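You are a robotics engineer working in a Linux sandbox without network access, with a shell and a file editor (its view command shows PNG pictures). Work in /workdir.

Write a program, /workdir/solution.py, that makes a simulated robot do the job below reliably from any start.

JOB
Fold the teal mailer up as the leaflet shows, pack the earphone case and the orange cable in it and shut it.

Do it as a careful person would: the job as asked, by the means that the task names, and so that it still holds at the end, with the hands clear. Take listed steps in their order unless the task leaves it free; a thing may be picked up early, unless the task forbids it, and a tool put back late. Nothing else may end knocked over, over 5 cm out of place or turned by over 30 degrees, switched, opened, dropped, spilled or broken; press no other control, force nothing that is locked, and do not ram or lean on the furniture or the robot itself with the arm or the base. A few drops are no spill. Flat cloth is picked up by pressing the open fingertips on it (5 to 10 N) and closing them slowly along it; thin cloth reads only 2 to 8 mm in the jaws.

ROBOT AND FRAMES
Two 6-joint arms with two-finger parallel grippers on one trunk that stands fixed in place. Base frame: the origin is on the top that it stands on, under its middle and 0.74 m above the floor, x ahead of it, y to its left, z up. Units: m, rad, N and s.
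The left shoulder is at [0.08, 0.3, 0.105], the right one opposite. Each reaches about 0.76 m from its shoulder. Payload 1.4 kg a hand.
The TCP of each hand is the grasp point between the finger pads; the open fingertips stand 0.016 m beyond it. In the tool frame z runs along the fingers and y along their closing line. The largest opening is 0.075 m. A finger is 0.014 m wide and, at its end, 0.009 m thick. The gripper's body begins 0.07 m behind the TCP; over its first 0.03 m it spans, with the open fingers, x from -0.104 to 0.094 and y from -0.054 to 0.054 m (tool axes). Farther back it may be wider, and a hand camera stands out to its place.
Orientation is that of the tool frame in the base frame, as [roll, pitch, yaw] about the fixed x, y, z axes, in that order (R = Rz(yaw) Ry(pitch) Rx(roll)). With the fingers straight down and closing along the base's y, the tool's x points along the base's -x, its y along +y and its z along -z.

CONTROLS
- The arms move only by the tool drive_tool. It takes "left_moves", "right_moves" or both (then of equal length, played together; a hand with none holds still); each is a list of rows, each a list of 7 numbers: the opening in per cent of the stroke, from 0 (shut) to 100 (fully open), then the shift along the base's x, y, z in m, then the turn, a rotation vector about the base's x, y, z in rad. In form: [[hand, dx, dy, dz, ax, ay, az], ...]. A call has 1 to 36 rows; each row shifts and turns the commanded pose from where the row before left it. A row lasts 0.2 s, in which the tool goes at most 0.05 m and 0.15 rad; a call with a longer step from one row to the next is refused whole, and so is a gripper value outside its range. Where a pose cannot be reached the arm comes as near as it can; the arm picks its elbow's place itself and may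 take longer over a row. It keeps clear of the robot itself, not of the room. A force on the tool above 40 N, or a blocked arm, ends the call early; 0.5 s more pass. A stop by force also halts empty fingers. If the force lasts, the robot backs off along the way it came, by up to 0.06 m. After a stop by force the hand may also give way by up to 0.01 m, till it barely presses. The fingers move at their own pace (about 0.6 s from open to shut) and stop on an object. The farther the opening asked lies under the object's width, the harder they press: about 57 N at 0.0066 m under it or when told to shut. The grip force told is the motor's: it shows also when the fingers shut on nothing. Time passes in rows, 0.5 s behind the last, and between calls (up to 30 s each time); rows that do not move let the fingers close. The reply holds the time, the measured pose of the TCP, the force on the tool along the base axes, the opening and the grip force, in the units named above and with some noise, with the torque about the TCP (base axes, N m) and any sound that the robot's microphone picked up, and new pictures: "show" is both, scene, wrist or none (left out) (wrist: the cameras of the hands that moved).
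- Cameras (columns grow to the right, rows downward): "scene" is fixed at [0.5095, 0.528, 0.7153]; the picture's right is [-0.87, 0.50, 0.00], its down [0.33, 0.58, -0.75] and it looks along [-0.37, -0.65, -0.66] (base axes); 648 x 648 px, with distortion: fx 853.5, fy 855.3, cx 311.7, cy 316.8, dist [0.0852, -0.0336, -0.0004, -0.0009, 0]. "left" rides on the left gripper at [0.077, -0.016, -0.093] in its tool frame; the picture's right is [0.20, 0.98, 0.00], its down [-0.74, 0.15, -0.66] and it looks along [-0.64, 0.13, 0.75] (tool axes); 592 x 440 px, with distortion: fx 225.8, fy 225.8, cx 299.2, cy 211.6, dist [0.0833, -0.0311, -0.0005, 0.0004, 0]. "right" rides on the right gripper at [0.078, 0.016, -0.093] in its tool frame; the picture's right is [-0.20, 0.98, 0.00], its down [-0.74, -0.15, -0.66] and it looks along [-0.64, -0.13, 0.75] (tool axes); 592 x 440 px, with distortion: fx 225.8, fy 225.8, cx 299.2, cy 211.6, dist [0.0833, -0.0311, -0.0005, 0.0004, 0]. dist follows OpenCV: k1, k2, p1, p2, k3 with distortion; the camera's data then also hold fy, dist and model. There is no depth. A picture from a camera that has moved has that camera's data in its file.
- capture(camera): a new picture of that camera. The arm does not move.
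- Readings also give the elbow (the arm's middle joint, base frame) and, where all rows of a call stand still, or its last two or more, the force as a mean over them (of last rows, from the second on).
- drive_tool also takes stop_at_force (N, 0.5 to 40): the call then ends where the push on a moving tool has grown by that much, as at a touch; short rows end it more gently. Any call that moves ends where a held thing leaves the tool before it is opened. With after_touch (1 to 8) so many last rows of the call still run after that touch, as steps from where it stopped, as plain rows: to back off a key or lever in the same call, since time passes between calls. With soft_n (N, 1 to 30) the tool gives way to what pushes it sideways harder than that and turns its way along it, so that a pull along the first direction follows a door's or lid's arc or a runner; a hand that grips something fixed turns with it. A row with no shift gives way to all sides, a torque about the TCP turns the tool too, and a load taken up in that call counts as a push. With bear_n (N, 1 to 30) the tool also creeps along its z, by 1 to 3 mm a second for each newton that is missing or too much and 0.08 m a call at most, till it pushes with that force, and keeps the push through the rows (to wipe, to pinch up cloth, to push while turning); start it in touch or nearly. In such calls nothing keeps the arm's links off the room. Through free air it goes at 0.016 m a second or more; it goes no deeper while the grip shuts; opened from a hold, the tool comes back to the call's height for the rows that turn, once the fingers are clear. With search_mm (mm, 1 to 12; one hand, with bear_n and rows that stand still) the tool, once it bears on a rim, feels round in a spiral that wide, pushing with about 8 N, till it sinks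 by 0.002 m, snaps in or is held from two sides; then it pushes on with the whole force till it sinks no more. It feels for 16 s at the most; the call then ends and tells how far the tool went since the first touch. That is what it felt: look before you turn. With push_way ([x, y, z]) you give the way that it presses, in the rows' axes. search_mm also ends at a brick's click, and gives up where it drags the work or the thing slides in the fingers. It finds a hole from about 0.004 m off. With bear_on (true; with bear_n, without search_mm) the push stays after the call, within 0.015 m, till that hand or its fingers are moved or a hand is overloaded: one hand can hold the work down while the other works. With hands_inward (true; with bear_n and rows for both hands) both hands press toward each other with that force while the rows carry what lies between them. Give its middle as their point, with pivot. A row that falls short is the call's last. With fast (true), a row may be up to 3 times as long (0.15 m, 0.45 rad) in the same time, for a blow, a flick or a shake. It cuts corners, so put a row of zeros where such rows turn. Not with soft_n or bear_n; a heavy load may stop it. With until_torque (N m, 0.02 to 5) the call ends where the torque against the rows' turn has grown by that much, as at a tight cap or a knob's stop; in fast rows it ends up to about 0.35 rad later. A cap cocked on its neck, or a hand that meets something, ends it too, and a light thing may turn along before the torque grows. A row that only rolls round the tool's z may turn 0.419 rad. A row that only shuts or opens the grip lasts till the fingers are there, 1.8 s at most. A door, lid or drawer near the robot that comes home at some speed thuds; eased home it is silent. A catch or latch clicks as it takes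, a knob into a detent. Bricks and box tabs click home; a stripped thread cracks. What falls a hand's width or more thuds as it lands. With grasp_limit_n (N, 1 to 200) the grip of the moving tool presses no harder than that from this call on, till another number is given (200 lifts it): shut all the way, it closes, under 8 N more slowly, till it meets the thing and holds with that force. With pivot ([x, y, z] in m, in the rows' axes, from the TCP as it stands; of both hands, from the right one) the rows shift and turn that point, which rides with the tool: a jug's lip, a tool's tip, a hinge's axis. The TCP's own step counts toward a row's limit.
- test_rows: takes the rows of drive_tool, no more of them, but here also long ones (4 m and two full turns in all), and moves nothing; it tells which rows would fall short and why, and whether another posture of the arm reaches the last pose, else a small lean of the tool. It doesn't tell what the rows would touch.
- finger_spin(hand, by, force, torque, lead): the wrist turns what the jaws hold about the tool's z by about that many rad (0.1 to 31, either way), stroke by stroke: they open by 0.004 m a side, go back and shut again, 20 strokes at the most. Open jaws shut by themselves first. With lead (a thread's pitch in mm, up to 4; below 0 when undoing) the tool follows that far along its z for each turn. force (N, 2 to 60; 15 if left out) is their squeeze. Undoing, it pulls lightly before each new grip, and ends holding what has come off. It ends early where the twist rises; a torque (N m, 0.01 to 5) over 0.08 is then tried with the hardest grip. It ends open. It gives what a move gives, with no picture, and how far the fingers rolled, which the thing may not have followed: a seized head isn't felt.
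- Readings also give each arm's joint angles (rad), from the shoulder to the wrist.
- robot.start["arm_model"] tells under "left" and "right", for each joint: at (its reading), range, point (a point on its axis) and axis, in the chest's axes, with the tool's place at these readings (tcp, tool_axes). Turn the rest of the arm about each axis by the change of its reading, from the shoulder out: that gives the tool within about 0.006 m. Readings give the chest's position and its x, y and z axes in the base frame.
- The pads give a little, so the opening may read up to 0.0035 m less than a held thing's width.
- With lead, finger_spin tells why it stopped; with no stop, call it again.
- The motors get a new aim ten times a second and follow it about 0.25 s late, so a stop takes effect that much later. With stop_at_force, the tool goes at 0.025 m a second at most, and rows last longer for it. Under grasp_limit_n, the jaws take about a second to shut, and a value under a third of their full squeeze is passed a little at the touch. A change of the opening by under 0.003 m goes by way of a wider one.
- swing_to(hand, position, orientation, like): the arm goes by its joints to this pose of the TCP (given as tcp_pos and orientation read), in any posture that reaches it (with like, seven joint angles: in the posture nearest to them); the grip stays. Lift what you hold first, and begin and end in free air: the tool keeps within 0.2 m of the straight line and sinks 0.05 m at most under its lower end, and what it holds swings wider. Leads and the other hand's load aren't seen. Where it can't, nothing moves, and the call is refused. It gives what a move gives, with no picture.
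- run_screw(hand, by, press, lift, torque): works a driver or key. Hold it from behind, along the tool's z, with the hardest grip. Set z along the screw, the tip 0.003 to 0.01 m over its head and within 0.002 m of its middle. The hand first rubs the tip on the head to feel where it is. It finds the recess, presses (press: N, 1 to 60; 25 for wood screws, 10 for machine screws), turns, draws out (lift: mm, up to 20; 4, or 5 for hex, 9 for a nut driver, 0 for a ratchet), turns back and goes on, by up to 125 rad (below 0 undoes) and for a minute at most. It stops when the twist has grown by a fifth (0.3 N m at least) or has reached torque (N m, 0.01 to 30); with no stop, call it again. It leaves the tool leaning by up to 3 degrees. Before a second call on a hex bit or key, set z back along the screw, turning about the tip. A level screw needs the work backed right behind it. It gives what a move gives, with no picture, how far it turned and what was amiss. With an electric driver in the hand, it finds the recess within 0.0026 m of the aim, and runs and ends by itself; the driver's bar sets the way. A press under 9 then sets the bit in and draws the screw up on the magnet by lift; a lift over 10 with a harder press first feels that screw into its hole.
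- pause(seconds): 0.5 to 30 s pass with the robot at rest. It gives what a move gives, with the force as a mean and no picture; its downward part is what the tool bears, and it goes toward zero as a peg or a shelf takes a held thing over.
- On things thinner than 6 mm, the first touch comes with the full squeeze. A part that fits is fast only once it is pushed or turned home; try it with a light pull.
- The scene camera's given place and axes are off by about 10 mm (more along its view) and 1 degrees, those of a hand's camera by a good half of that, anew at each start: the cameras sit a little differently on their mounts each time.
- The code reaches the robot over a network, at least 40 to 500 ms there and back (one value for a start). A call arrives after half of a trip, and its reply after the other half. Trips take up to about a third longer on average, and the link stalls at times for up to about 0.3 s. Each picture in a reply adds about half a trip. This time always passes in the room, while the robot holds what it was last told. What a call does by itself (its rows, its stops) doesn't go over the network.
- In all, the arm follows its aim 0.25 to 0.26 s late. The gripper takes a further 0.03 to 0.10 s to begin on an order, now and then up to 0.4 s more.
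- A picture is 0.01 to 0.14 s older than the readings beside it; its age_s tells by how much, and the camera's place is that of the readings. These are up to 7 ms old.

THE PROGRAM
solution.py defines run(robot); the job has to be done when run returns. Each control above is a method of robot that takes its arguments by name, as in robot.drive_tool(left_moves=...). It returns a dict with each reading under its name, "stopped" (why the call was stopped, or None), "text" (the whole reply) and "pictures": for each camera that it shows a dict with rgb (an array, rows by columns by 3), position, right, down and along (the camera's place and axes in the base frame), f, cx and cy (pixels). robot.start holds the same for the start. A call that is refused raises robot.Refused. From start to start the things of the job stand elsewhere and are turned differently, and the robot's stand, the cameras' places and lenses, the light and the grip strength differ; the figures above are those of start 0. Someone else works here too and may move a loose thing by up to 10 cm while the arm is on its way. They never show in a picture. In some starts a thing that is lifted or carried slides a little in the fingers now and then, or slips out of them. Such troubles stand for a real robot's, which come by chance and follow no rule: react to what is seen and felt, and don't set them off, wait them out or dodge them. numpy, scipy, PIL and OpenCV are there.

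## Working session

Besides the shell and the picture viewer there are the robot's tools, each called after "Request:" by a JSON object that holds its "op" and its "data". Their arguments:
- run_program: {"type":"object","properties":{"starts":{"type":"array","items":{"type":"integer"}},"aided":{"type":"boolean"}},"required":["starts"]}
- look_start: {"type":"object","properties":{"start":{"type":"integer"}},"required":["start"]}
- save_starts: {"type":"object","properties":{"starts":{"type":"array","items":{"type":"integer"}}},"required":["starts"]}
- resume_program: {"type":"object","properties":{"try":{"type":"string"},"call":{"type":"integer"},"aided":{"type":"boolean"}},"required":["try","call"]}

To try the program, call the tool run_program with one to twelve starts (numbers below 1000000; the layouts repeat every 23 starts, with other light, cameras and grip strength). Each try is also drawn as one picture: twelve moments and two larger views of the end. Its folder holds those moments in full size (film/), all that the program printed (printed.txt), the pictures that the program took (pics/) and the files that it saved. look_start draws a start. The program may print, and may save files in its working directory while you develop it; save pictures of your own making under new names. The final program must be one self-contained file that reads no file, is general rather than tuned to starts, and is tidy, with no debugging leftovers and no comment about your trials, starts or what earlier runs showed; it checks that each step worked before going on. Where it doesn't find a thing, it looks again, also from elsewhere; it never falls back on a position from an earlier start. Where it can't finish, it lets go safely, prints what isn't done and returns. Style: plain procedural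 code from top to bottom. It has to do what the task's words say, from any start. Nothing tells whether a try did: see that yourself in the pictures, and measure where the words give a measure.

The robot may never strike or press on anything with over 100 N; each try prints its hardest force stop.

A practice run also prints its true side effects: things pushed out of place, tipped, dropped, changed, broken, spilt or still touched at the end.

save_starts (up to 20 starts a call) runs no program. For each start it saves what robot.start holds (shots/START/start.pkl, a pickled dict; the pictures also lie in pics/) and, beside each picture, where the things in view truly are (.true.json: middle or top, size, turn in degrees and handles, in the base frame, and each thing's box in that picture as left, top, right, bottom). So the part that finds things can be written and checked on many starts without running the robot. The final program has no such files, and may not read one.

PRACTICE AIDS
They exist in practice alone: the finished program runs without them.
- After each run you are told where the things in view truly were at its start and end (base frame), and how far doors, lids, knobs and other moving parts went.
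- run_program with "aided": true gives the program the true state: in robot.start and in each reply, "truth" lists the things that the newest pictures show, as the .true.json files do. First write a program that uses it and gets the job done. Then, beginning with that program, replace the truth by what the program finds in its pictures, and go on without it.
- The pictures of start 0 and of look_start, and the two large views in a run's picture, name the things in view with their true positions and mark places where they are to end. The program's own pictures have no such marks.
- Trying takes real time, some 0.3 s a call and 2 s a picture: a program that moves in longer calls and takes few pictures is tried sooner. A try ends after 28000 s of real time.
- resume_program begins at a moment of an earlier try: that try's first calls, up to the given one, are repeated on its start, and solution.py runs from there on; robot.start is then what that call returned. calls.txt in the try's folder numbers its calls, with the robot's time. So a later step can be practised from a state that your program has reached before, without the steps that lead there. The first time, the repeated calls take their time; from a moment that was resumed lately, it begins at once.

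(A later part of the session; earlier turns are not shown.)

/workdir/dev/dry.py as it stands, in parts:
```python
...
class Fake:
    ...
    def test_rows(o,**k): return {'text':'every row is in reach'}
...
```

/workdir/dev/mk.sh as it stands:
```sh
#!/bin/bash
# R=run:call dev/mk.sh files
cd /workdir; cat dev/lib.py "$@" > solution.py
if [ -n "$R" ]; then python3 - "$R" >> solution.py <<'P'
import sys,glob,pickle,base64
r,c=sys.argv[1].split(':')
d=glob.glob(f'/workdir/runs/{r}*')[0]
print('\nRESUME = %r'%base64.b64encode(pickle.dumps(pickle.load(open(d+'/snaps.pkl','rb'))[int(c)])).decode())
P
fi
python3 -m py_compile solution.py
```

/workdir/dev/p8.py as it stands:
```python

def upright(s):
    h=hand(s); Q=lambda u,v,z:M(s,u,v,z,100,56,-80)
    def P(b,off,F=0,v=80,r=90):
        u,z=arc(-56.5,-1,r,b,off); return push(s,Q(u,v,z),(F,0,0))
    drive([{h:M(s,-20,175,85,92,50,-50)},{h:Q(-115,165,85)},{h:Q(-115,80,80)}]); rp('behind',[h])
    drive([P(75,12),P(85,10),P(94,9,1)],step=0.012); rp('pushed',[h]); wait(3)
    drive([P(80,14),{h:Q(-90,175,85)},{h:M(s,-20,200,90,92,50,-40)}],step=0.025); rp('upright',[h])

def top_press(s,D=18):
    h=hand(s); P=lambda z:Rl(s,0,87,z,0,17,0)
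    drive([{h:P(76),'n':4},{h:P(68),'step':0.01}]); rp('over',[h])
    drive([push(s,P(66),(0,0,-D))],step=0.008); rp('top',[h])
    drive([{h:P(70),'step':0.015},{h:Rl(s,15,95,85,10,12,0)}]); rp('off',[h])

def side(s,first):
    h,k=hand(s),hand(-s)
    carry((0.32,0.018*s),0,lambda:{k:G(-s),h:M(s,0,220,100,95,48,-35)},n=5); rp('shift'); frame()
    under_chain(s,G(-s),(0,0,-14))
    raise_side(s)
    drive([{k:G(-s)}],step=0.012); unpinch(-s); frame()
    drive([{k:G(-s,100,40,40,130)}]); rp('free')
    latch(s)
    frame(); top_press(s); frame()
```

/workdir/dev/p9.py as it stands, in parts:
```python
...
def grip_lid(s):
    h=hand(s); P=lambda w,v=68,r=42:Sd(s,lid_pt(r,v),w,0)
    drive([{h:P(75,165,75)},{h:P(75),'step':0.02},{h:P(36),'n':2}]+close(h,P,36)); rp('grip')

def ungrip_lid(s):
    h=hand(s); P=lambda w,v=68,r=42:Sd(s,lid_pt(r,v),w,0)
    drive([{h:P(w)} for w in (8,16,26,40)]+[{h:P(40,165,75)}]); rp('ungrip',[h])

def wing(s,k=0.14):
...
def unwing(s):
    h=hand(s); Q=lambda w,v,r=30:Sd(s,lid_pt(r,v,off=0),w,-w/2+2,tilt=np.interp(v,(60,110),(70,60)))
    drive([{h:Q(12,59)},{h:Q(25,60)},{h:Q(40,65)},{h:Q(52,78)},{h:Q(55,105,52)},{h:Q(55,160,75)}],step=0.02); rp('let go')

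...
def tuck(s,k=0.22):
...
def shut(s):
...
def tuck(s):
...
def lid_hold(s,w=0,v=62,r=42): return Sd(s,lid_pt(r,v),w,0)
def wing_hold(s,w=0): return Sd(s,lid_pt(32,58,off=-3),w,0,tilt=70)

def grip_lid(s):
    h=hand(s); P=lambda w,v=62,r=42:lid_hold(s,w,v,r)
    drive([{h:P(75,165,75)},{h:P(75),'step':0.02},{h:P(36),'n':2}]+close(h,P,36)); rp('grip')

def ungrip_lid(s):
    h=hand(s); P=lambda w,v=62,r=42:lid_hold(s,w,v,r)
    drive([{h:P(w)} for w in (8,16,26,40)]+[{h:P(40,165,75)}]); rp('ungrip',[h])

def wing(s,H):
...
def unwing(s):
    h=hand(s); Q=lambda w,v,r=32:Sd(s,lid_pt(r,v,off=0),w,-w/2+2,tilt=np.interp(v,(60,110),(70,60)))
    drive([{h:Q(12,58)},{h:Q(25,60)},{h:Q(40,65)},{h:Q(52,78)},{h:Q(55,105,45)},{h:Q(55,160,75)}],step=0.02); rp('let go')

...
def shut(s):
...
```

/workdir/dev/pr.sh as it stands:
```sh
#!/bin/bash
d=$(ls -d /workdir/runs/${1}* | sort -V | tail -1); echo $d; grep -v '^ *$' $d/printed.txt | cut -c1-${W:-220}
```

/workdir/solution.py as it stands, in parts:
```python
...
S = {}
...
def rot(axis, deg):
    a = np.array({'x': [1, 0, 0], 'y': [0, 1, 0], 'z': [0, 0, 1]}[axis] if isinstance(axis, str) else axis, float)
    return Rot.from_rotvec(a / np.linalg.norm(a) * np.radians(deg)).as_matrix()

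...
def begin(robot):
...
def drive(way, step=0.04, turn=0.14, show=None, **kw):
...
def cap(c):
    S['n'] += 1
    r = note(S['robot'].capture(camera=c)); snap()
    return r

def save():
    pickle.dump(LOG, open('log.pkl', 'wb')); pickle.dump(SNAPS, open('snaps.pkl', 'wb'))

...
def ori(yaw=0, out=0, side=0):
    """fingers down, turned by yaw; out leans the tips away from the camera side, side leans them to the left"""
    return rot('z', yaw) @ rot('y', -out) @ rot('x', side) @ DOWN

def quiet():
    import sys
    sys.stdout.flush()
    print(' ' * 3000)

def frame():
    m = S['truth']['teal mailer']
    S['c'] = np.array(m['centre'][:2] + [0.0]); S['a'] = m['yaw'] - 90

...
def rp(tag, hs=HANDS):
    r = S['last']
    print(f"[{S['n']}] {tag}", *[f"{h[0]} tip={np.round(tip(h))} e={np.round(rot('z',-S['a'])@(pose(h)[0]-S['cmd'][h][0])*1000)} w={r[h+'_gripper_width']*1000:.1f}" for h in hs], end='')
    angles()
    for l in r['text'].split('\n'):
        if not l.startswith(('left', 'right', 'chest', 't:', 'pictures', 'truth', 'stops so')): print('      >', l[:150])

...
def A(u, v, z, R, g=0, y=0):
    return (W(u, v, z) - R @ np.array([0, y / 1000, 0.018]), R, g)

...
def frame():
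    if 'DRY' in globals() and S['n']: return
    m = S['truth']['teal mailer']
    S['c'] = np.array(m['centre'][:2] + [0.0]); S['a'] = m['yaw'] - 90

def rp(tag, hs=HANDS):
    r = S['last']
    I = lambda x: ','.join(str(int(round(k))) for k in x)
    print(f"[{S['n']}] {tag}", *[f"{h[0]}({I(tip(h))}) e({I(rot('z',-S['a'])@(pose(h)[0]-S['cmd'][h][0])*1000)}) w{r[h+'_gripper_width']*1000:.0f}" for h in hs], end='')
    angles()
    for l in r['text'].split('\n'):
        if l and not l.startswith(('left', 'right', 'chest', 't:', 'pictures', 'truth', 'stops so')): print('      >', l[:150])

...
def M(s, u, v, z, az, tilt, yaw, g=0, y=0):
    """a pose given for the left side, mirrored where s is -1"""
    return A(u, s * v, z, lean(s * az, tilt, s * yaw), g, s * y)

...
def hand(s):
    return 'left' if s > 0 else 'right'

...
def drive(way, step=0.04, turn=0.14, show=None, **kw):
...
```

```bash
cd /workdir; grep -B12 -A3 'grip_lid(-1); frame' runs/063_start16/solution.py | cut -c1-200 | tail -16; dev/pr.sh 063 | head -8
cat > dev/p10.py <<'E'

def pack(s,name,width,u,v,pitch,yaw=0):
    h=hand(s); t=S['truth'][name]; c=np.array(t['centre'][:2]+[0.]); y0=(t['yaw']-(-90 if s>0 else 10)+90)%180-90+(-90 if s>0 else 10)
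    P=lambda z,g:(c+[0,0,z/1000+0.018],ori(y0),g)
    drive([{h:P(80,100)}],show='wrist'); rp('above',[h])
    drive([{h:P(25,100)},{h:P(5,100),'step':0.01}],show='wrist'); rp('down',[h])
    drive([{h:P(5,0),'n':5}],grasp_limit_n=30); rp('grip',[h])
    B=lambda u,z,p,g=0:A(u,v,z,rot('z',S['a'])@rot('y',p)@ori(-90*s+yaw),g)
    drive([{h:P(88,0),'step':0.02},{h:B(u*.2+4,88,0)}],step=0.03,show='both'); rp('over',[h]); print(S['truth'][name])
    drive([{h:B(u*.5,50,pitch*.5)},{h:B(u*.85,28,pitch)},{h:B(u,6,pitch),'step':0.008}],step=0.015,show='both'); rp('in',[h]); print(S['truth'][name])
    g=(width+7)/0.75
    drive([{h:B(u,6,pitch,g),'n':4},{h:B(u*.85,30,pitch,g)},{h:B(u*.5,50,pitch*.5,g)},{h:B(u*.2+4,88,0,g)}],step=0.015,grasp_limit_n=200,show='both'); rp('out',[h]); print(S['truth'][name])
    drive([{h:M(s,0,190,110,90,40,-80,100)}])
E
cat > dev/m.py <<'E'

def run(robot):
    begin(robot); frame(); S['ang']=None
    cap('scene')
    drive([{'left':M(1,20,150,100,90,10,-85,100),'right':M(-1,-10,230,100,90,10,-40,100)}])
    cap('scene')
    pack(1,'earphone case',46,9,30,-3); frame()
    pack(-1,'orange cable',29,-24,-12,12,8); frame()
    grip_lid(-1); frame()
    wing(1,lid_hold(-1))
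    ungrip_lid(-1); frame()
    wing(-1,wing_hold(1))
    unwing(1); frame()
    tuck(1,wing_hold(-1))
    unwing(-1); frame()
    shut(1)
    cap('scene')
    save(); quiet()
E
tail -14 runs/067_start16/solution.py | cut -c1-100; R=063:113 dev/mk.sh dev/p6.py dev/p7.py dev/p8.py dev/p9.py dev/p10.py dev/m.py; python3 dev/dry.py 16
```

```text
    P=lambda L,w,roll,D:push(s,Sd(s,lid_pt(80,35,L,6),w,-w/2-4,roll),(0,0,-D))
    drive([dict(P(72,55,28,3),n=3),dict(P(80,70,5,4),n=3)]); rp('free',[h])
    drive([P(92,70,0,8)],step=0.008); rp('down',[h]); wait(8); rp('held',[h])
    drive([{h:Sd(s,(20,35,85),70,-39),'step':0.01},{h:Sd(s,(20,150,130),70,-39)}]); rp('off',[h]); wait(5); rp('end',[h])

def run(robot):
    begin(robot); frame(); S['ang']=None
    drive([{'right':M(-1,10,200,110,90,45,-60),'left':G(1,90,100,57,70)}])
    pinch_front(1)
    carry((0.315,0.0),0,lambda:{'left':G(1)},n=4); rp('centred')
    unpinch(1); frame()
    drive([{'left':Sd(1,(0,190,130),75,0),'right':Sd(-1,(-30,190,130),75,0)}]); rp('clear'); frame()
    grip_lid(-1); frame()
    wing(1)
    ungrip_lid(-1)
    wing(-1)
/workdir/runs/063_start16
[111] pinch l(58,42,23) e(1,-3,1) w2   [304, -4, 2] 76.0 0 B=85 Cl=88 Cr=87 EBl=90 EFl=90 EFr=90 F=88 Il=92 Ir=92 Ol=90 Or=90 Wr=13
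[112] centred l(58,42,22) e(0,-3,0) w2 r(-45,-201,110) e(0,1,0) w0   [314, 0, 2] 88.0 1 B=85 Cl=88 Cr=87 EBl=90 EFl=90 EFr=90 F=89 Il=92 Ir=92 Ol=90 Or=90 Wr=13
[114] clear l(-4,186,129) e(-4,-4,-1) w75 r(-31,-190,128) e(-1,0,-2) w75   [314, 0, 2] 88.0 0 B=85 Cl=88 Cr=87 EBl=90 EBr=90 EFl=90 EFr=90 F=89 Il=92 Ir=92 Ol=90 Or=90 Wr=13
[115] grip l(-4,186,129) e(-4,-4,-1) w75 r(-62,-61,107) e(-2,1,1) w2   [310, 3, 2] 90.0 0 B=85 Cl=88 Cr=87 EBr=90 EFr=90 F=88 Ir=92 Ol=90 Or=90
[116] ready l(-130,108,106) e(0,-4,1) w75   [310, 3, 2] 90.0 0 B=85 Cl=88 Cr=87 EBl=90 EBr=90 EFr=90 F=88 Ir=92 Or=90
[117] wing l(-73,81,109) e(-5,3,-4) w75 r(-54,-64,106) e(4,-1,0) w2   [321, -3, 2] 87.0 0 B=85 Cl=88 Cr=87 EBl=90 EBr=90 Il=92 Ir=92 Or=90 Wl=99
[118] wing l(-69,51,104) e(6,2,-2) w24 r(-60,-63,106) e(-2,0,0) w2   [311, 1, 2] 90.0 0 B=85 Cl=88 Cr=87 EBl=90 EBr=90 Il=92 Ir=92 Or=90 Wl=171

def run(robot):
    begin(robot); frame(); S['ang']=None
    wing(1,lid_hold(-1))
    ungrip_lid(-1)
    wing(-1,wing_hold(1))
    unwing(1); frame()
    tuck(1,wing_hold(-1))
    unwing(-1); frame()
    shut(1)
    cap('scene')
    save(); quiet()

RESUME = 'gASV/hoAAAAAAAB9lCiMA2NtZJR9lCiMBGxlZnSUjBZudW1weS5fY29yZS5tdWx0aWFycmF5lIwMX3JlY29uc3RydW
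dry okDRY call 117 near l:own/=6@6
DRY call 118 near l:own/=-16@2
DRY call 119 near l:own/=-16@0
DRY call 120 near l:own/=-16@0
```

```bash
cd /workdir; sed -i "s/    grip_lid(-1); frame()/    drive([{'left':Sd(1,(0,190,130),75,0),'right':Sd(-1,(-30,190,130),75,0)}]); grip_lid(-1); frame()/" dev/m.py; R=063:113 dev/mk.sh dev/p6.py dev/p7.py dev/p8.py dev/p9.py dev/p10.py dev/m.py; python3 dev/dry.py 16
```

```text
dry okDRY call 117 near l:own/=6@6
DRY call 118 near l:own/=-16@2
DRY call 119 near l:own/=-16@0
DRY call 120 near l:own/=-16@0
```

Request:
{"op": "resume_program", "data": {"try": "063_start16", "call": 113, "aided": true}}

```text
start 16: the program ran to its end; ended at 432 s after 56 calls; force stops 1, the hardest at 40 N; side effects: parcel is still touched; parcel front is still touched; parcel right side is still touched; parcel right roll is still touched; picture: runs/070_start16/film.png
truly, at the start (base frame, m): teal mailer middle [0.182, -0.076, 0.002], turned 77.0 degrees; earphone case middle [0.148, 0.215, 0.01], turned 98.0 degrees; teal mailer inside top [0.179, -0.075, 0.003], turned 77.0 degrees; orange cable middle [0.228, -0.438, 0.009], turned 178.0 degrees; yellow cloth middle [0.181, -0.615, 0.006]; teal mailer right inner wall middle [0.226, 0.113, 0.002], turned to 0.0 degrees (shut 90.0, open 0.0); blue towel middle [-0.093, -0.617, 0.01]; teal mailer right wall top middle [0.218, 0.08, 0.002], turned to 0.0 degrees (shut 90.0, open 0.0); teal mailer left inner wall middle [0.139, -0.265, 0.002], turned to 0.0 degrees (shut 90.0, open 0.0); teal mailer right front ear middle [0.292, 0.017, 0.002], turned to -0.0 degrees (shut 90.0, open 0.0); teal mailer right outer wall middle [0.21, 0.046, 0.002], turned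 to -0.0 degrees (shut 90.0, open 0.0); teal mailer left wall top middle [0.147, -0.232, 0.002], turned to 0.0 degrees (shut 90.0, open 0.0); teal mailer left front ear middle [0.241, -0.207, 0.002], turned to -0.0 degrees (shut 90.0, open 0.0); teal mailer left outer wall middle [0.155, -0.198, 0.002], turned to -0.0 degrees (shut 90.0, open 0.0); teal mailer right back ear middle [0.123, 0.056, 0.002], turned to 0.0 degrees (shut 90.0, open 0.0); teal mailer left back ear middle [0.072, -0.169, 0.002], turned to 0.0 degrees (shut 90.0, open 0.0)
truly, at the end (base frame, m): teal mailer middle [0.232, -0.188, 0.056], turned 36.0 degrees; earphone case middle [0.148, 0.215, 0.01], turned 98.0 degrees; orange cable middle [0.274, -0.165, 0.009], turned -142.0 degrees; teal mailer right outer wall middle [0.289, -0.108, 0.063], turned to 90.4 degrees (shut 90.0, open 0.0); teal mailer right wall top middle [0.268, -0.086, 0.069], turned to 87.3 degrees (shut 90.0, open 0.0); teal mailer front wall middle [0.22, -0.173, 0.117], turned to 91.2 degrees (shut 90.0, open 0.0); teal mailer back wall middle [0.207, -0.154, 0.008], turned to 90.4 degrees (shut 90.0, open 0.0); teal mailer left inner wall middle [0.143, -0.213, 0.063], turned to 92.4 degrees (shut 90.0, open 0.0); teal mailer left outer wall middle [0.138, -0.218, 0.063], turned to 89.6 degrees (shut 90.0, open 0.0); teal mailer left wall top middle [0.122, -0.191, 0.069], turned to 86.9 degrees (shut 90.0, open 0.0); teal mailer lid middle [0.157, -0.085, 0.025], turned to -0.5 degrees (shut 90.0, open 0.0); teal mailer right lid wing middle [0.242, -0.023, 0.026], turned to 1.2 degrees (shut 90.0, open 0.0); teal mailer left lid wing middle [0.073, -0.147, 0.031], turned to 13.0 degrees (shut 90.0, open 0.0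); teal mailer tuck flap middle [0.11, -0.02, 0.042], turned to -0.1 degrees (shut 90.0, open 0.0); yellow cloth middle [0.181, -0.615, 0.006]; leaflet middle [-0.219, -0.047, 0.133], turned 91.0 degrees
truly, parts that move: teal mailer right inner wall turns from 90 (shut) to 0 (open) degrees: 0 at the start, 0 to 91.9 on the way, 91.9 at the end; teal mailer right wall top turns from 90 (shut) to 0 (open) degrees: 0 at the start, 0 to 87.6 on the way, 87.3 at the end; teal mailer left inner wall turns from 90 (shut) to 0 (open) degrees: 0 at the start, 0 to 92.4 on the way, 92.4 at the end; teal mailer right front ear turns from 90 (shut) to 0 (open) degrees: -0 at the start, -0 to 90 on the way, 90 at the end; teal mailer right outer wall turns from 90 (shut) to 0 (open) degrees: -0 at the start, -0 to 90.4 on the way, 90.4 at the end; teal mailer left wall top turns from 90 (shut) to 0 (open) degrees: 0 at the start, 0 to 87.2 on the way, 86.9 at the end; teal mailer left front ear turns from 90 (shut) to 0 (open) degrees: -0 at the start, -0 to 89.5 on the way, 89.5 at the end; teal mailer left outer wall turns from 90 (shut) to 0 (open) degrees: -0 at the start, -0 to 89.6 on the way, 89.6 at the end
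```

```bash
cd /workdir; dev/pr.sh | sed -E 's/ (C|E[FB]|I|O)[lr]=[0-9]+//g' | head -40; ls runs/070*/pics; S=0.6 C=4 python3 dev/sheet.py '*'
```

```text
/workdir/runs/070_start16
[117] above l(-173,203,79) e(0,-6,-1) w75   [273, 2, 55] 89.0 74 B=12 F=162 L=2
REACH ["left hand out of reach, approached as far as the arm can: row 2 (row 2: the arm would meet the robot's body; short by 0.004 m and 0.0 rad)"]
STOPPED None
[118] down l(-174,205,57) e(0,0,0) w75   [273, 2, 55] 89.0 74 B=12 F=162 L=2
REACH ["left hand out of reach, approached as far as the arm can: row 1 (row 1: the arm would meet the robot's body; short by 0.01 m and 0.0 rad)"]
STOPPED None
[119] grip l(-174,205,57) e(0,0,0) w55   [273, 2, 55] 89.0 74 B=12 F=162 L=2
[120] over l(3,29,89) e(-3,-1,1) w0   [297, -138, 58] 46.0 86 B=86 F=89
{'name': 'earphone case', 'centre': [0.148, 0.215, 0.01], 'size': [0.062, 0.046, 0.02], 'yaw': 98.0, 'tilt': 0, 'foot_top_z': [0.0, 0.02], 'n': 120}
STOPPED stopped in row 8 (left hand): the force on the tool passed its limit at 40 N (the readings are from after the stop); the commanded pose is now the measured one
[121] in l(4,36,62) e(0,0,0) w0   [294, -138, 58] 45.0 90 B=180 F=91
      > stopped in row 8 (left hand): the force on the tool passed its limit at 40 N (the readings are from after the stop); the commanded pose is now the mea
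{'name': 'earphone case', 'centre': [0.148, 0.215, 0.01], 'size': [0.062, 0.046, 0.02], 'yaw': 98.0, 'tilt': 0, 'foot_top_z': [0.0, 0.02], 'n': 121}
[122] out l(8,28,82) e(2,-2,-6) w53   [283, -148, 58] 46.0 90 B=90 F=91
{'name': 'earphone case', 'centre': [0.148, 0.215, 0.01], 'size': [0.062, 0.046, 0.02], 'yaw': 98.0, 'tilt': 0, 'foot_top_z': [0.0, 0.02], 'n': 122}
[124] above r(157,-247,80) e(-4,-1,0) w75   [283, -148, 58] 46.0 90 B=90 F=91 Wr=13
[125] down r(162,-247,6) e(0,-1,1) w75   [283, -148, 58] 46.0 90 B=90 F=91 Wr=13
[126] grip r(163,-248,5) e(1,-1,0) w19   [283, -148, 58] 46.0 90 B=90 F=91 Wr=13
[127] over r(0,-13,87) e(1,-1,-1) w19   [279, -105, 58] 48.0 90 B=90 F=91 Wr=13
{'name': 'orange cable', 'centre': [0.271, -0.153, 0.09], 'size': [0.102, 0.029, 0.019], 'yaw': -122.0, 'tilt': 4, 'foot_top_z': [0.079, 0.102], 'n': 127}
[128] in r(-26,-11,16) e(-2,1,10) w19   [259, -74, 58] 50.0 90 B=90 F=91 Wr=13
{'name': 'orange cable', 'centre': [0.256, -0.134, 0.021], 'size': [0.102, 0.029, 0.019], 'yaw': -122.0, 'tilt': 9, 'foot_top_z': [0.007, 0.034], 'n': 128}
[129] out r(0,-12,85) e(0,0,-3) w36   [257, -72, 58] 52.0 90 B=90 F=91 Wr=13
{'name': 'orange cable', 'centre': [0.259, -0.137, 0.009], 'size': [0.102, 0.029, 0.019], 'yaw': -134.0, 'tilt': 0, 'foot_top_z': [0.0, 0.019], 'n': 129}
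REACH ["right hand out of reach, approached as far as the arm can: row 6 (row 6: the arm would meet the robot's body; short by 0.007 m and 0.035 rad)"]
STOPPED None
REACH ["right hand out of reach, approached as far as the arm can: row 1 (row 1: the arm would meet the robot's body; short by 0.007 m and 0.052 rad)"]
STOPPED None
REACH ["right hand out of reach, approached as far as the arm can: row 1 (row 1: the arm would meet the robot's body; short by 0.012 m and 0.07 rad)"]
STOPPED None
[132] grip l(-100,242,107) e(0,0,0) w75 r(55,-165,102) e(0,0,0) w75   [257, -72, 58] 52.0 90 B=90 F=91 Wr=13
REACH ['left hand out of reach, approached as far as the arm can: row 4 (row 4: joint 4 at its end (1 is at the shoulder); short by 0.011 m and 0.122 rad)']
STOPPED None
[133] ready l(-114,204,116) e(0,0,0) w75   [257, -72, 58] 52.0 90 B=90 F=91 Wr=13
REACH ["right hand out of reach, approached as far as the arm can: row 1 (row 1: the arm would meet the robot's body; short by 0.01 m and 0.035 rad)"]
STOPPED None
[134] wing l(-112,199,116) e(0,0,0) w75 r(55,-165,102) e(0,0,0) w0   [257, -72, 58] 52.0 90 B=90 F=91 Wr=13
REACH ["right hand out of reach, approached as far as the arm can: row 1 (row 1: the arm would meet the robot's body; short by 0.01 m and 0.035 rad)"]
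STOPPED None
152_scene.json
152_scene.png
154_scene.json
154_scene.png
155_left.json
155_left.png
156_left.json
156_left.png
158_left.json
158_left.png
158_scene.json
158_scene.png
159_left.json
159_left.png
159_scene.json
159_scene.png
160_left.json
160_left.png
160_scene.json
160_scene.png
162_right.json
162_right.png
163_right.json
163_right.png
165_right.json
165_right.png
165_scene.json
165_scene.png
166_right.json
166_right.png
166_scene.json
166_scene.png
167_right.json
167_right.png
167_scene.json
167_scene.png
209_scene.json
209_scene.png
/workdir/runs/070_start16 19 (1552, 1940)
```

View /tmp/a.png

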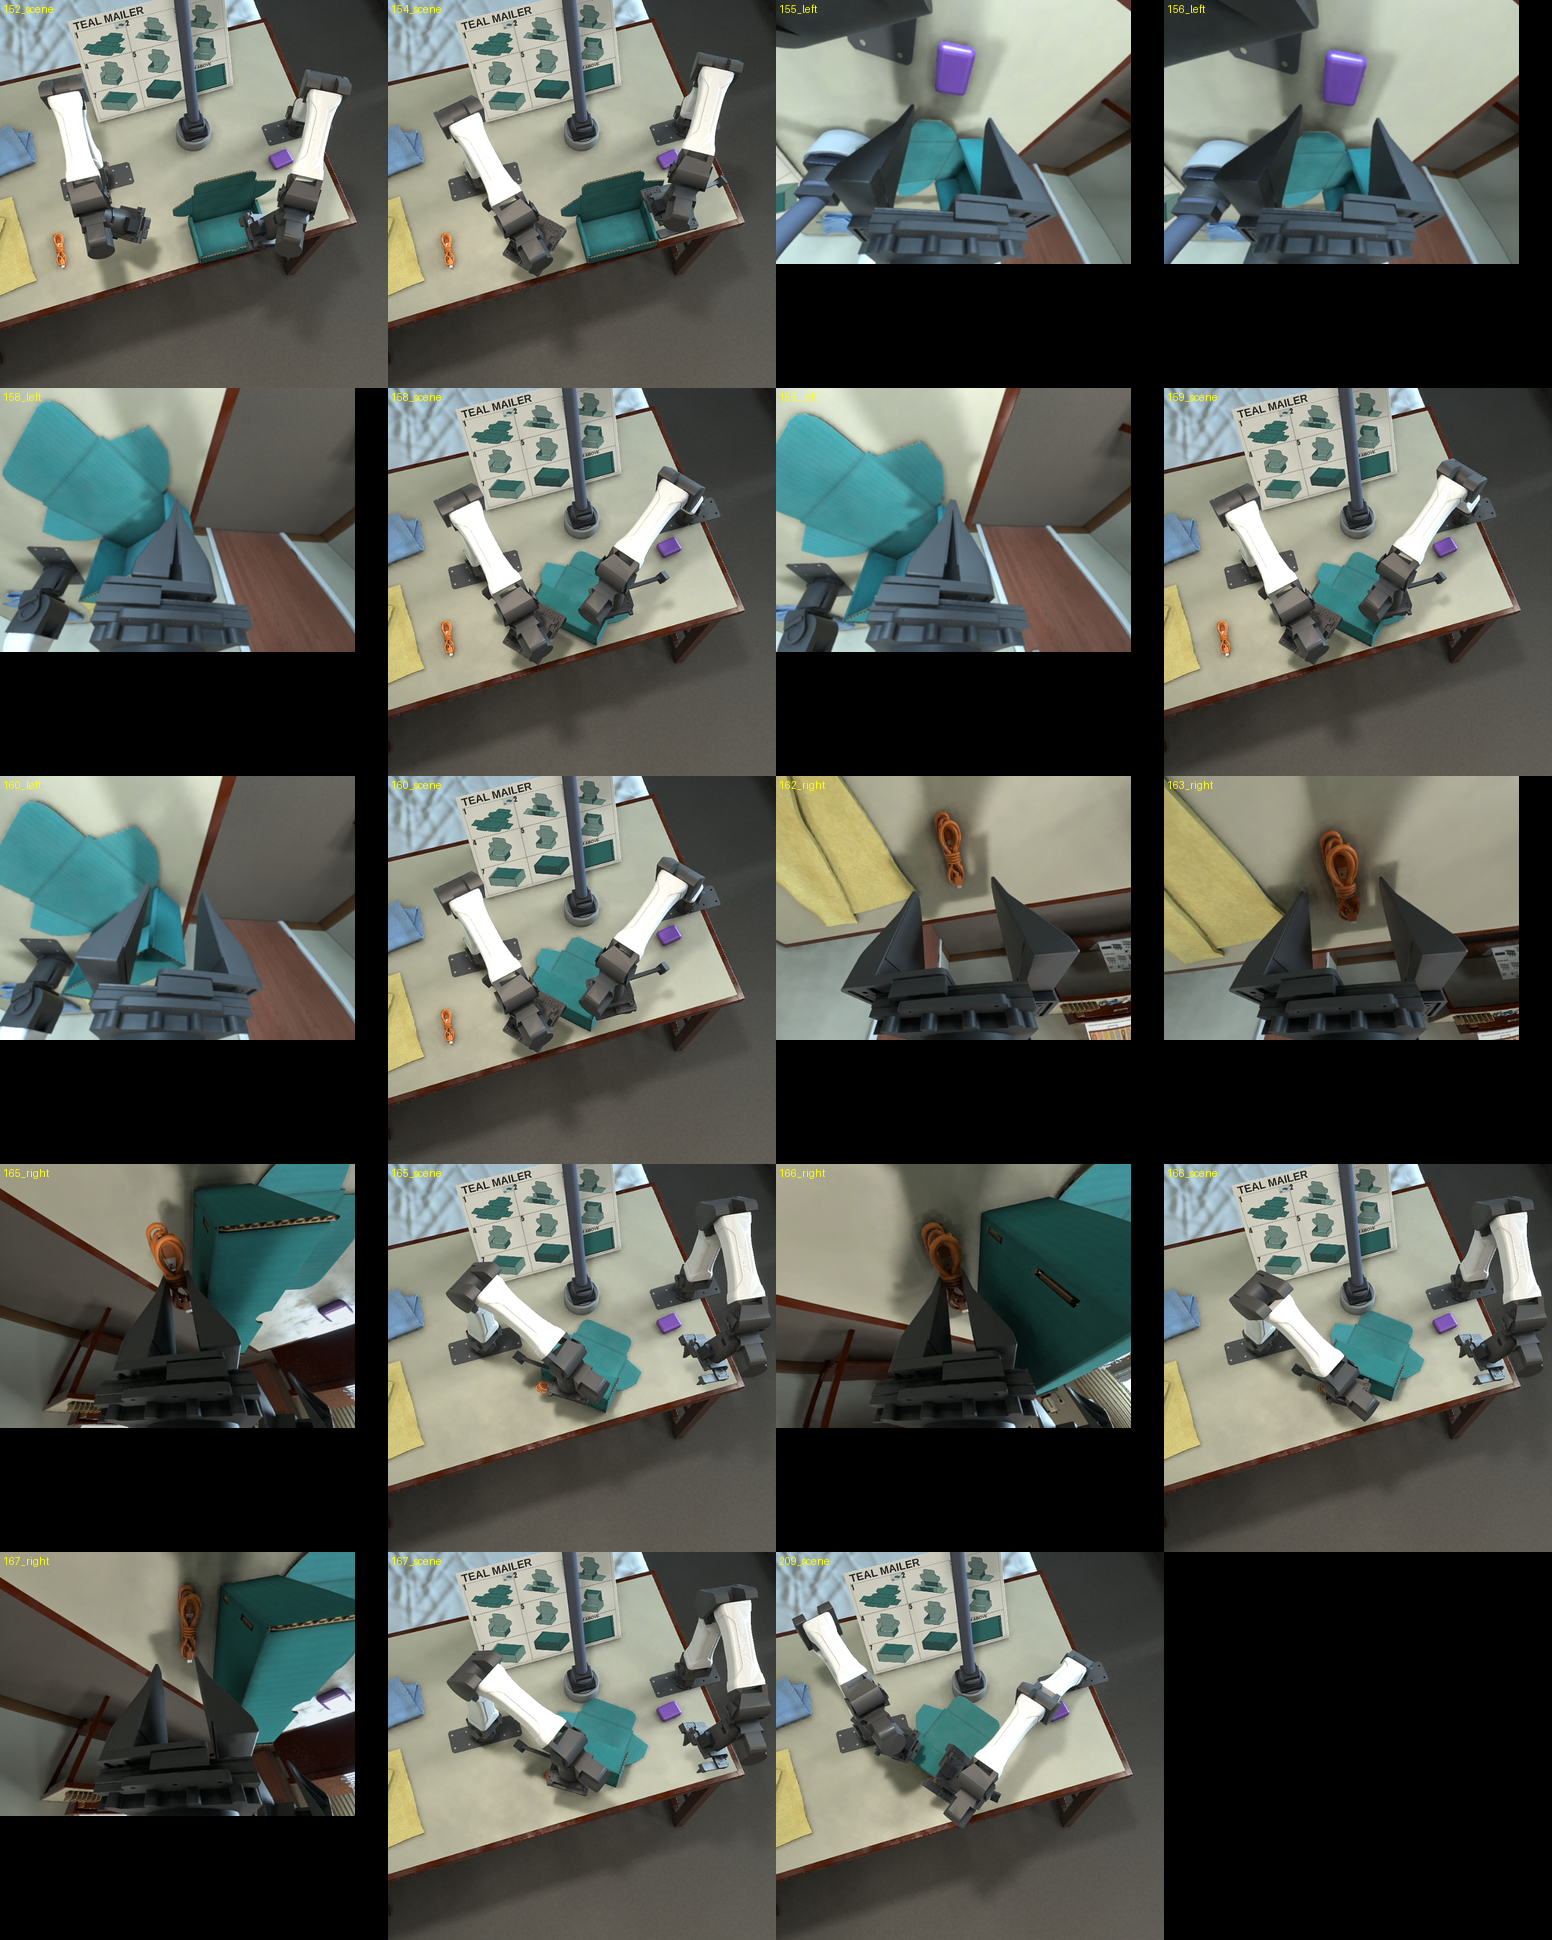

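```bash
cd /workdir; python3 - <<'E'
import json
C=[];K=[]
for s in range(23):
    T=json.load(open(f'/workdir/shots/{s}/pics/000_scene.true.json'))['things']
    d={t['name']:t for t in T}
    if 'earphone case' in d: C.append((s,*d['earphone case']['centre'][:2],d['earphone case']['yaw']-180))
    if 'orange cable' in d: K.append((s,*d['orange cable']['centre'][:2],(d['orange cable']['yaw']+90)%180-90))
open('dev/m.py','w').write(f'''
CASES={C}
CABLES={K}
def ok(robot,h,poses):
    p,R=S['cmd'][h]; rows=[]
    for p2,R2 in poses:
        rows.append([100.]+[float(x) for x in p2-p]+[float(x) for x in Rot.from_matrix(R2@R.T).as_rotvec()]); p,R=p2,R2
    t=robot.test_rows(**{{h+'_moves':rows}})['text']
    return t
def run(robot):
    begin(robot); out=[]
    for h,L in (('left',CASES),('right',CABLES)):
      for s,x,y,yaw in L:
        line=''
        for ln in (0,10,20,30):
            R=ori(yaw,-ln); Ps=[(np.array([0.3,0.3 if h=='left' else -0.3,0.1]),ori(yaw)),(np.array([x,y,0.075]),R),(np.array([x,y,0.045]),R),(np.array([x,y,0.018]),R)]
            t=ok(robot,h,Ps); good='every row is in reach' in t
            out.append((h,s,x,y,yaw,ln,t)); line+=' %d:%s'%(ln,'ok' if good else ('body' if 'body' in t else 'J'))
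            if good: break
        print(h,s,x,y,yaw,line)
    pickle.dump(out,open('out.pkl','wb')); print(out[2]); quiet()
''')
E
dev/mk.sh dev/m.py; python3 -c "
import sys; sys.path.insert(0,'dev')
from lib import *
print(ori(-90,-20)[:,2], ori(-90,-20)[:,0])"
```

```text
[-0.      0.342  -0.9397] [-0.      0.9397  0.342 ]
```

Request:
{"op": "run_program", "data": {"starts": [16], "aided": true}}

```text
start 16: the program ran to its end; ended at 6 s after 80 calls; force stops 0; side effects: none; picture: runs/071_start16/film.png
truly, at the start (base frame, m): teal mailer middle [0.182, -0.076, 0.002], turned 77.0 degrees; earphone case middle [0.148, 0.215, 0.01], turned 98.0 degrees; teal mailer inside top [0.179, -0.075, 0.003], turned 77.0 degrees; orange cable middle [0.228, -0.438, 0.009], turned 178.0 degrees; yellow cloth middle [0.181, -0.615, 0.006]; teal mailer right inner wall middle [0.226, 0.113, 0.002], turned to 0.0 degrees (shut 90.0, open 0.0); blue towel middle [-0.093, -0.617, 0.01]; teal mailer right wall top middle [0.218, 0.08, 0.002], turned to 0.0 degrees (shut 90.0, open 0.0); teal mailer left inner wall middle [0.139, -0.265, 0.002], turned to 0.0 degrees (shut 90.0, open 0.0); teal mailer right front ear middle [0.292, 0.017, 0.002], turned to -0.0 degrees (shut 90.0, open 0.0); teal mailer right outer wall middle [0.21, 0.046, 0.002], turned to -0.0 degrees (shut 90.0, open 0.0); teal mailer left wall top middle [0.147, -0.232, 0.002], turned to 0.0 degrees (shut 90.0, open 0.0); teal mailer left front ear middle [0.241, -0.207, 0.002], turned to -0.0 degrees (shut 90.0, open 0.0); teal mailer left outer wall middle [0.155, -0.198, 0.002], turned to -0.0 degrees (shut 90.0, open 0.0); teal mailer right back ear middle [0.123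, 0.056, 0.002], turned to 0.0 degrees (shut 90.0, open 0.0); teal mailer left back ear middle [0.072, -0.169, 0.002], turned to 0.0 degrees (shut 90.0, open 0.0)
truly, at the end (base frame, m): teal mailer middle [0.182, -0.076, 0.002], turned 77.0 degrees; earphone case middle [0.148, 0.215, 0.01], turned 98.0 degrees; teal mailer inside top [0.179, -0.075, 0.003], turned 77.0 degrees; orange cable middle [0.228, -0.438, 0.009], turned 178.0 degrees; yellow cloth middle [0.181, -0.615, 0.006]; teal mailer right inner wall middle [0.226, 0.113, 0.002], turned to 0.0 degrees (shut 90.0, open 0.0); blue towel middle [-0.093, -0.617, 0.01]; teal mailer right wall top middle [0.218, 0.08, 0.002], turned to 0.0 degrees (shut 90.0, open 0.0); teal mailer left inner wall middle [0.139, -0.265, 0.002], turned to 0.0 degrees (shut 90.0, open 0.0); teal mailer right front ear middle [0.292, 0.017, 0.002], turned to -0.0 degrees (shut 90.0, open 0.0); teal mailer right outer wall middle [0.21, 0.046, 0.002], turned to -0.0 degrees (shut 90.0, open 0.0); teal mailer left wall top middle [0.147, -0.232, 0.002], turned to 0.0 degrees (shut 90.0, open 0.0); teal mailer left front ear middle [0.241, -0.207, 0.002], turned to -0.0 degrees (shut 90.0, open 0.0); teal mailer left outer wall middle [0.155, -0.198, 0.002], turned to -0.0 degrees (shut 90.0, open 0.0); teal mailer right back ear middle [0.123, 0.056, 0.002], turned to 0.0 degrees (shut 90.0, open 0.0); teal mailer left back ear middle [0.072, -0.169, 0.002], turned to 0.0 degrees (shut 90.0, open 0.0)
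truly, parts that move: teal mailer right inner wall turns from 90 (shut) to 0 (open) degrees: 0 at the start, 0 to 0 on the way, 0 at the end; teal mailer right wall top turns from 90 (shut) to 0 (open) degrees: 0 at the start, 0 to 0 on the way, 0 at the end; teal mailer left inner wall turns from 90 (shut) to 0 (open) degrees: 0 at the start, 0 to 0 on the way, 0 at the end; teal mailer right front ear turns from 90 (shut) to 0 (open) degrees: -0 at the start, -0 to -0 on the way, -0 at the end; teal mailer right outer wall turns from 90 (shut) to 0 (open) degrees: -0 at the start, -0 to -0 on the way, -0 at the end; teal mailer left wall top turns from 90 (shut) to 0 (open) degrees: 0 at the start, 0 to 0 on the way, 0 at the end; teal mailer left front ear turns from 90 (shut) to 0 (open) degrees: -0 at the start, -0 to -0 on the way, -0 at the end; teal mailer left outer wall turns from 90 (shut) to 0 (open) degrees: -0 at the start, -0 to -0 on the way, -0 at the end
```

```bash
cd /workdir; W=400 dev/pr.sh
```

```text
/workdir/runs/071_start16
left 0 0.202 0.185 -77.0  0:ok
left 1 0.202 0.36 -69.0  0:ok
left 2 0.153 0.23 -76.0  0:body 10:body 20:body 30:body
left 3 0.152 0.198 -86.0  0:body 10:body 20:ok
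left 4 0.141 0.194 -51.0  0:body 10:body 20:ok
left 5 0.168 0.185 -60.0  0:body 10:ok
left 6 0.165 0.182 -88.0  0:ok
left 7 0.153 0.225 -85.0  0:body 10:body 20:body 30:body
left 8 0.196 0.221 -95.0  0:ok
left 9 0.128 0.187 -51.0  0:body 10:ok
left 10 0.114 0.174 -102.0  0:body 10:body 20:body 30:body
left 11 0.147 0.177 -103.0  0:body 10:ok
left 12 0.196 0.227 -106.0  0:ok
left 13 0.14 0.186 -92.0  0:body 10:body 20:body 30:body
left 14 0.205 0.201 -67.0  0:ok
left 15 0.208 0.341 -99.0  0:ok
left 16 0.148 0.215 -82.0  0:body 10:body 20:body 30:body
left 17 0.151 0.207 -90.0  0:body 10:body 20:body 30:body
left 19 0.131 0.174 -107.0  0:body 10:body 20:body 30:body
left 20 0.157 0.198 -71.0  0:body 10:body 20:ok
left 21 0.174 0.173 -69.0  0:ok
left 22 0.115 0.187 -99.0  0:body 10:body 20:body 30:body
right 0 0.159 -0.437 6.0  0:ok
right 2 0.181 -0.431 16.0  0:ok
right 3 0.21 -0.423 12.0  0:ok
right 4 0.242 -0.416 18.0  0:ok
right 5 0.144 -0.433 -26.0  0:ok
right 6 0.152 -0.439 -24.0  0:ok
right 7 0.188 -0.385 -26.0  0:body 10:ok
right 8 0.142 -0.425 25.0  0:ok
right 9 0.155 -0.442 -12.0  0:ok
right 10 0.206 -0.419 35.0  0:ok
right 11 0.149 -0.448 21.0  0:ok
right 12 0.254 -0.411 2.0  0:ok
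right 13 0.196 -0.425 4.0  0:ok
right 14 0.211 -0.439 8.0  0:ok
right 15 0.255 -0.263 -10.0  0:ok
right 16 0.228 -0.438 -2.0  0:ok
right 17 0.187 -0.385 -18.0  0:body 10:ok
right 18 0.213 -0.431 1.0  0:ok
right 19 0.136 -0.447 1.0  0:ok
right 20 0.184 -0.409 -10.0  0:ok
right 21 0.136 -0.423 -27.0  0:body 10:ok
right 22 0.161 -0.43 -32.0  0:ok
('left', 2, 0.153, 0.23, -76.0, 0, "left hand would fall short: row 3, 4 (row 3: the arm would meet the robot's body; short by 0.023 m and 0.0 rad; no clear posture reaches the last pose from here; it does with the tool turned by [-0.122, 0.506, 0.0] rad about the base axes)")
```

```bash
cd /workdir; python3 - <<'E'
s=open('dev/m.py').read()
s=s[:s.index('def run')]+'''
def run(robot):
    begin(robot); out=[]; h='left'
    for s,x,y,yaw in CASES:
        if s not in (2,7,10,16,22): continue
        print(s,x,y,yaw)
        for dy,pitch,sh in ((0,0,12),(0,8,12),(0,15,12),(-15,0,12),(-15,10,12),(15,0,12),(15,10,12),(90,0,0),(180,0,0)):
            line=''
            for ln in (-25,0,15,30,40):
                R=ori(yaw+dy,-ln,0); R=rot(rot('z',yaw+dy)[:,0],-pitch)@R; c=np.array([x,y,0])+rot('z',yaw)[:,0]*sh/1000
                Ps=[(np.array([0.3,0.3,0.1]),ori(min(yaw+dy,100))),(c+[0.03,0,0.075],R),(c+[0,0,0.045],R),(c+[0,0,0.018],R)]
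                t=ok(robot,h,Ps); good='every row is in reach' in t
                out.append((h,s,x,y,yaw,dy,pitch,ln,t))
                line+=' %d:%s'%(ln,'ok' if good else ('b' if 'body' in t else 'J')+t.split('short by ')[1][2:5]+'r'+t.split('short: row ')[1][:1])
            print('  ',dy,pitch,sh,line, np.round(R[:,2],2))
    pickle.dump(out,open('out.pkl','wb')); quiet()
'''
open('dev/m.py','w').write(s)
E
dev/mk.sh dev/m.py
```

```text
(no output)
```

Request:
{"op": "run_program", "data": {"starts": [16], "aided": true}}

```text
start 16: the program ran to its end; ended at 17 s after 225 calls; force stops 0; side effects: none; picture: runs/072_start16/film.png
truly, at the start (base frame, m): teal mailer middle [0.182, -0.076, 0.002], turned 77.0 degrees; earphone case middle [0.148, 0.215, 0.01], turned 98.0 degrees; teal mailer inside top [0.179, -0.075, 0.003], turned 77.0 degrees; orange cable middle [0.228, -0.438, 0.009], turned 178.0 degrees; yellow cloth middle [0.181, -0.615, 0.006]; teal mailer right inner wall middle [0.226, 0.113, 0.002], turned to 0.0 degrees (shut 90.0, open 0.0); blue towel middle [-0.093, -0.617, 0.01]; teal mailer right wall top middle [0.218, 0.08, 0.002], turned to 0.0 degrees (shut 90.0, open 0.0); teal mailer left inner wall middle [0.139, -0.265, 0.002], turned to 0.0 degrees (shut 90.0, open 0.0); teal mailer right front ear middle [0.292, 0.017, 0.002], turned to -0.0 degrees (shut 90.0, open 0.0); teal mailer right outer wall middle [0.21, 0.046, 0.002], turned to -0.0 degrees (shut 90.0, open 0.0); teal mailer left wall top middle [0.147, -0.232, 0.002], turned to 0.0 degrees (shut 90.0, open 0.0); teal mailer left front ear middle [0.241, -0.207, 0.002], turned to -0.0 degrees (shut 90.0, open 0.0); teal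 mailer left outer wall middle [0.155, -0.198, 0.002], turned to -0.0 degrees (shut 90.0, open 0.0); teal mailer right back ear middle [0.123, 0.056, 0.002], turned to 0.0 degrees (shut 90.0, open 0.0); teal mailer left back ear middle [0.072, -0.169, 0.002], turned to 0.0 degrees (shut 90.0, open 0.0)
truly, at the end (base frame, m): teal mailer middle [0.182, -0.076, 0.002], turned 77.0 degrees; earphone case middle [0.148, 0.215, 0.01], turned 98.0 degrees; teal mailer inside top [0.179, -0.075, 0.003], turned 77.0 degrees; orange cable middle [0.228, -0.438, 0.009], turned 178.0 degrees; yellow cloth middle [0.181, -0.615, 0.006]; teal mailer right inner wall middle [0.226, 0.113, 0.002], turned to 0.0 degrees (shut 90.0, open 0.0); blue towel middle [-0.093, -0.617, 0.01]; teal mailer right wall top middle [0.218, 0.08, 0.002], turned to 0.0 degrees (shut 90.0, open 0.0); teal mailer left inner wall middle [0.139, -0.265, 0.002], turned to 0.0 degrees (shut 90.0, open 0.0); teal mailer right front ear middle [0.292, 0.017, 0.002], turned to -0.0 degrees (shut 90.0, open 0.0); teal mailer right outer wall middle [0.21, 0.046, 0.002], turned to -0.0 degrees (shut 90.0, open 0.0); teal mailer left wall top middle [0.147, -0.232, 0.002], turned to 0.0 degrees (shut 90.0, open 0.0); teal mailer left front ear middle [0.241, -0.207, 0.002], turned to -0.0 degrees (shut 90.0, open 0.0); teal mailer left outer wall middle [0.155, -0.198, 0.002], turned to -0.0 degrees (shut 90.0, open 0.0); teal mailer right back ear middle [0.123, 0.056, 0.002], turned to 0.0 degrees (shut 90.0, open 0.0); teal mailer left back ear middle [0.072, -0.169, 0.002], turned to 0.0 degrees (shut 90.0, open 0.0)
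truly, parts that move: teal mailer right inner wall turns from 90 (shut) to 0 (open) degrees: 0 at the start, 0 to 0 on the way, 0 at the end; teal mailer right wall top turns from 90 (shut) to 0 (open) degrees: 0 at the start, 0 to 0 on the way, 0 at the end; teal mailer left inner wall turns from 90 (shut) to 0 (open) degrees: 0 at the start, 0 to 0 on the way, 0 at the end; teal mailer right front ear turns from 90 (shut) to 0 (open) degrees: -0 at the start, -0 to -0 on the way, -0 at the end; teal mailer right outer wall turns from 90 (shut) to 0 (open) degrees: -0 at the start, -0 to -0 on the way, -0 at the end; teal mailer left wall top turns from 90 (shut) to 0 (open) degrees: 0 at the start, 0 to 0 on the way, 0 at the end; teal mailer left front ear turns from 90 (shut) to 0 (open) degrees: -0 at the start, -0 to -0 on the way, -0 at the end; teal mailer left outer wall turns from 90 (shut) to 0 (open) degrees: -0 at the start, -0 to -0 on the way, -0 at the end
```

```bash
cd /workdir; W=400 dev/pr.sh
```

```text
/workdir/runs/072_start16
2 0.153 0.23 -76.0
   0 0 12  -25:b023r3 0:b01 r3 15:b016r4 30:ok 40:ok [-0.16  0.62 -0.77]
   0 8 12  -25:b009r3 0:ok 15:ok 30:ok 40:ok [-0.26  0.6  -0.76]
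   0 15 12  -25:b01 r4 0:ok 15:ok 30:ok 40:ok [-0.35  0.58 -0.74]
   -15 0 12  -25:b022r3 0:b026r4 15:b026r4 30:b028r4 40:b004r3 [ 0.01  0.64 -0.77]
   -15 10 12  -25:b005r3 0:b015r4 15:b013r4 30:b016r4 40:b017r4 [-0.12  0.65 -0.75]
   15 0 12  -25:b011r2 0:b028r3 15:b024r4 30:ok 40:ok [-0.31  0.56 -0.77]
   15 10 12  -25:b043r3 0:b015r3 15:b004r4 30:ok 40:ok [-0.43  0.5  -0.75]
   90 0 0  -25:b021r3 0:ok 15:ok 30:ok 40:ok [-0.62 -0.16 -0.77]
   180 0 0  -25:J052r2 0:b023r2 15:b028r2 30:b033r2 40:b031r2 [ 0.16 -0.62 -0.77]
7 0.153 0.225 -85.0
   0 0 12  -25:b005r3 0:b028r4 15:b024r4 30:b023r4 40:b023r4 [-0.06  0.64 -0.77]
   0 8 12  -25:b024r4 0:b018r4 15:b012r4 30:ok 40:b022r4 [-0.16  0.63 -0.76]
   0 15 12  -25:b017r4 0:ok 15:ok 30:b019r4 40:b029r4 [-0.25  0.62 -0.74]
   -15 0 12  -25:b023r3 0:b027r4 15:b03 r4 30:b007r3 40:b007r3 [ 0.11  0.63 -0.77]
   -15 10 12  -25:b01 r3 0:b018r4 15:b019r4 30:b024r4 40:b026r4 [-0.02  0.66 -0.75]
   15 0 12  -25:b038r3 0:b02 r3 15:b019r4 30:ok 40:ok [-0.22  0.6  -0.77]
   15 10 12  -25:b026r3 0:b004r3 15:ok 30:ok 40:ok [-0.34  0.56 -0.75]
   90 0 0  -25:b011r3 0:ok 15:ok 30:ok 40:ok [-0.64 -0.06 -0.77]
   180 0 0  -25:J039r2 0:b014r2 15:b018r2 30:b02 r2 40:b019r2 [ 0.06 -0.64 -0.77]
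10 0.114 0.174 -102.0
   0 0 12  -25:b018r3 0:b026r4 15:ok 30:ok 40:b013r3 [ 0.13  0.63 -0.77]
   0 8 12  -25:b009r3 0:ok 15:ok 30:b007r3 40:b014r3 [ 0.03  0.65 -0.76]
   0 15 12  -25:b024r4 0:ok 15:ok 30:b007r3 40:J009r2 [-0.06  0.67 -0.74]
   -15 0 12  -25:b014r3 0:b014r3 15:b016r3 30:b018r3 40:b02 r3 [ 0.29  0.57 -0.77]
   -15 10 12  -25:b011r3 0:b013r3 15:b018r3 30:b02 r3 40:b018r3 [ 0.17  0.63 -0.75]
   15 0 12  -25:b01 r2 0:b016r3 15:ok 30:ok 40:ok [-0.03  0.64 -0.77]
   15 10 12  -25:b041r3 0:b004r3 15:ok 30:ok 40:J011r2 [-0.17  0.63 -0.75]
   90 0 0  -25:b015r4 0:ok 15:ok 30:ok 40:ok [-0.63  0.13 -0.77]
   180 0 0  -25:J055r2 0:b029r2 15:b036r2 30:b037r2 40:b036r2 [-0.13 -0.63 -0.77]
16 0.148 0.215 -82.0
   0 0 12  -25:b021r3 0:b007r3 15:b022r4 30:ok 40:b028r4 [-0.09  0.64 -0.77]
   0 8 12  -25:b008r3 0:b018r4 15:ok 30:b022r4 40:b004r3 [-0.2   0.62 -0.76]
   0 15 12  -25:b017r4 0:ok 15:ok 30:b025r4 40:J004r2 [-0.29  0.61 -0.74]
   -15 0 12  -25:b016r3 0:b005r3 15:b005r3 30:b005r3 40:b028r4 [ 0.08  0.64 -0.77]
   -15 10 12  -25:b005r3 0:b007r3 15:b007r3 30:b007r3 40:b004r3 [-0.05  0.65 -0.75]
   15 0 12  -25:b008r2 0:b023r3 15:b013r4 30:ok 40:ok [-0.25  0.59 -0.77]
   15 10 12  -25:b042r3 0:b01 r3 15:ok 30:ok 40:J004r2 [-0.37  0.54 -0.75]
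   90 0 0  -25:b018r3 0:ok 15:ok 30:ok 40:ok [-0.64 -0.09 -0.77]
   180 0 0  -25:J054r2 0:b026r2 15:b031r2 30:b033r2 40:b033r2 [ 0.09 -0.64 -0.77]
22 0.115 0.187 -99.0
   0 0 12  -25:b025r3 0:b022r3 15:b03 r3 30:b032r3 40:b03 r3 [ 0.1   0.63 -0.77]
   0 8 12  -25:b016r3 0:b025r3 15:b026r3 30:b025r3 40:b025r3 [-0.    0.65 -0.76]
   0 15 12  -25:b008r3 0:b02 r3 15:b02 r3 30:b018r3 40:J004r2 [-0.1   0.67 -0.74]
   -15 0 12  -25:b028r3 0:b029r3 15:b032r3 30:b032r3 40:b032r3 [ 0.26  0.59 -0.77]
   -15 10 12  -25:b026r3 0:b029r3 15:b028r3 30:b029r3 40:b029r3 [ 0.14  0.64 -0.75]
   15 0 12  -25:b011r2 0:b025r3 15:b013r4 30:ok 40:b012r3 [-0.07  0.64 -0.77]
   15 10 12  -25:b044r3 0:b012r3 15:ok 30:b029r4 40:b012r3 [-0.2   0.63 -0.75]
   90 0 0  -25:b018r3 0:ok 15:ok 30:ok 40:ok [-0.63  0.1  -0.77]
   180 0 0  -25:J055r2 0:b034r2 15:b04 r2 30:b041r2 40:b041r2 [-0.1  -0.63 -0.77]
```

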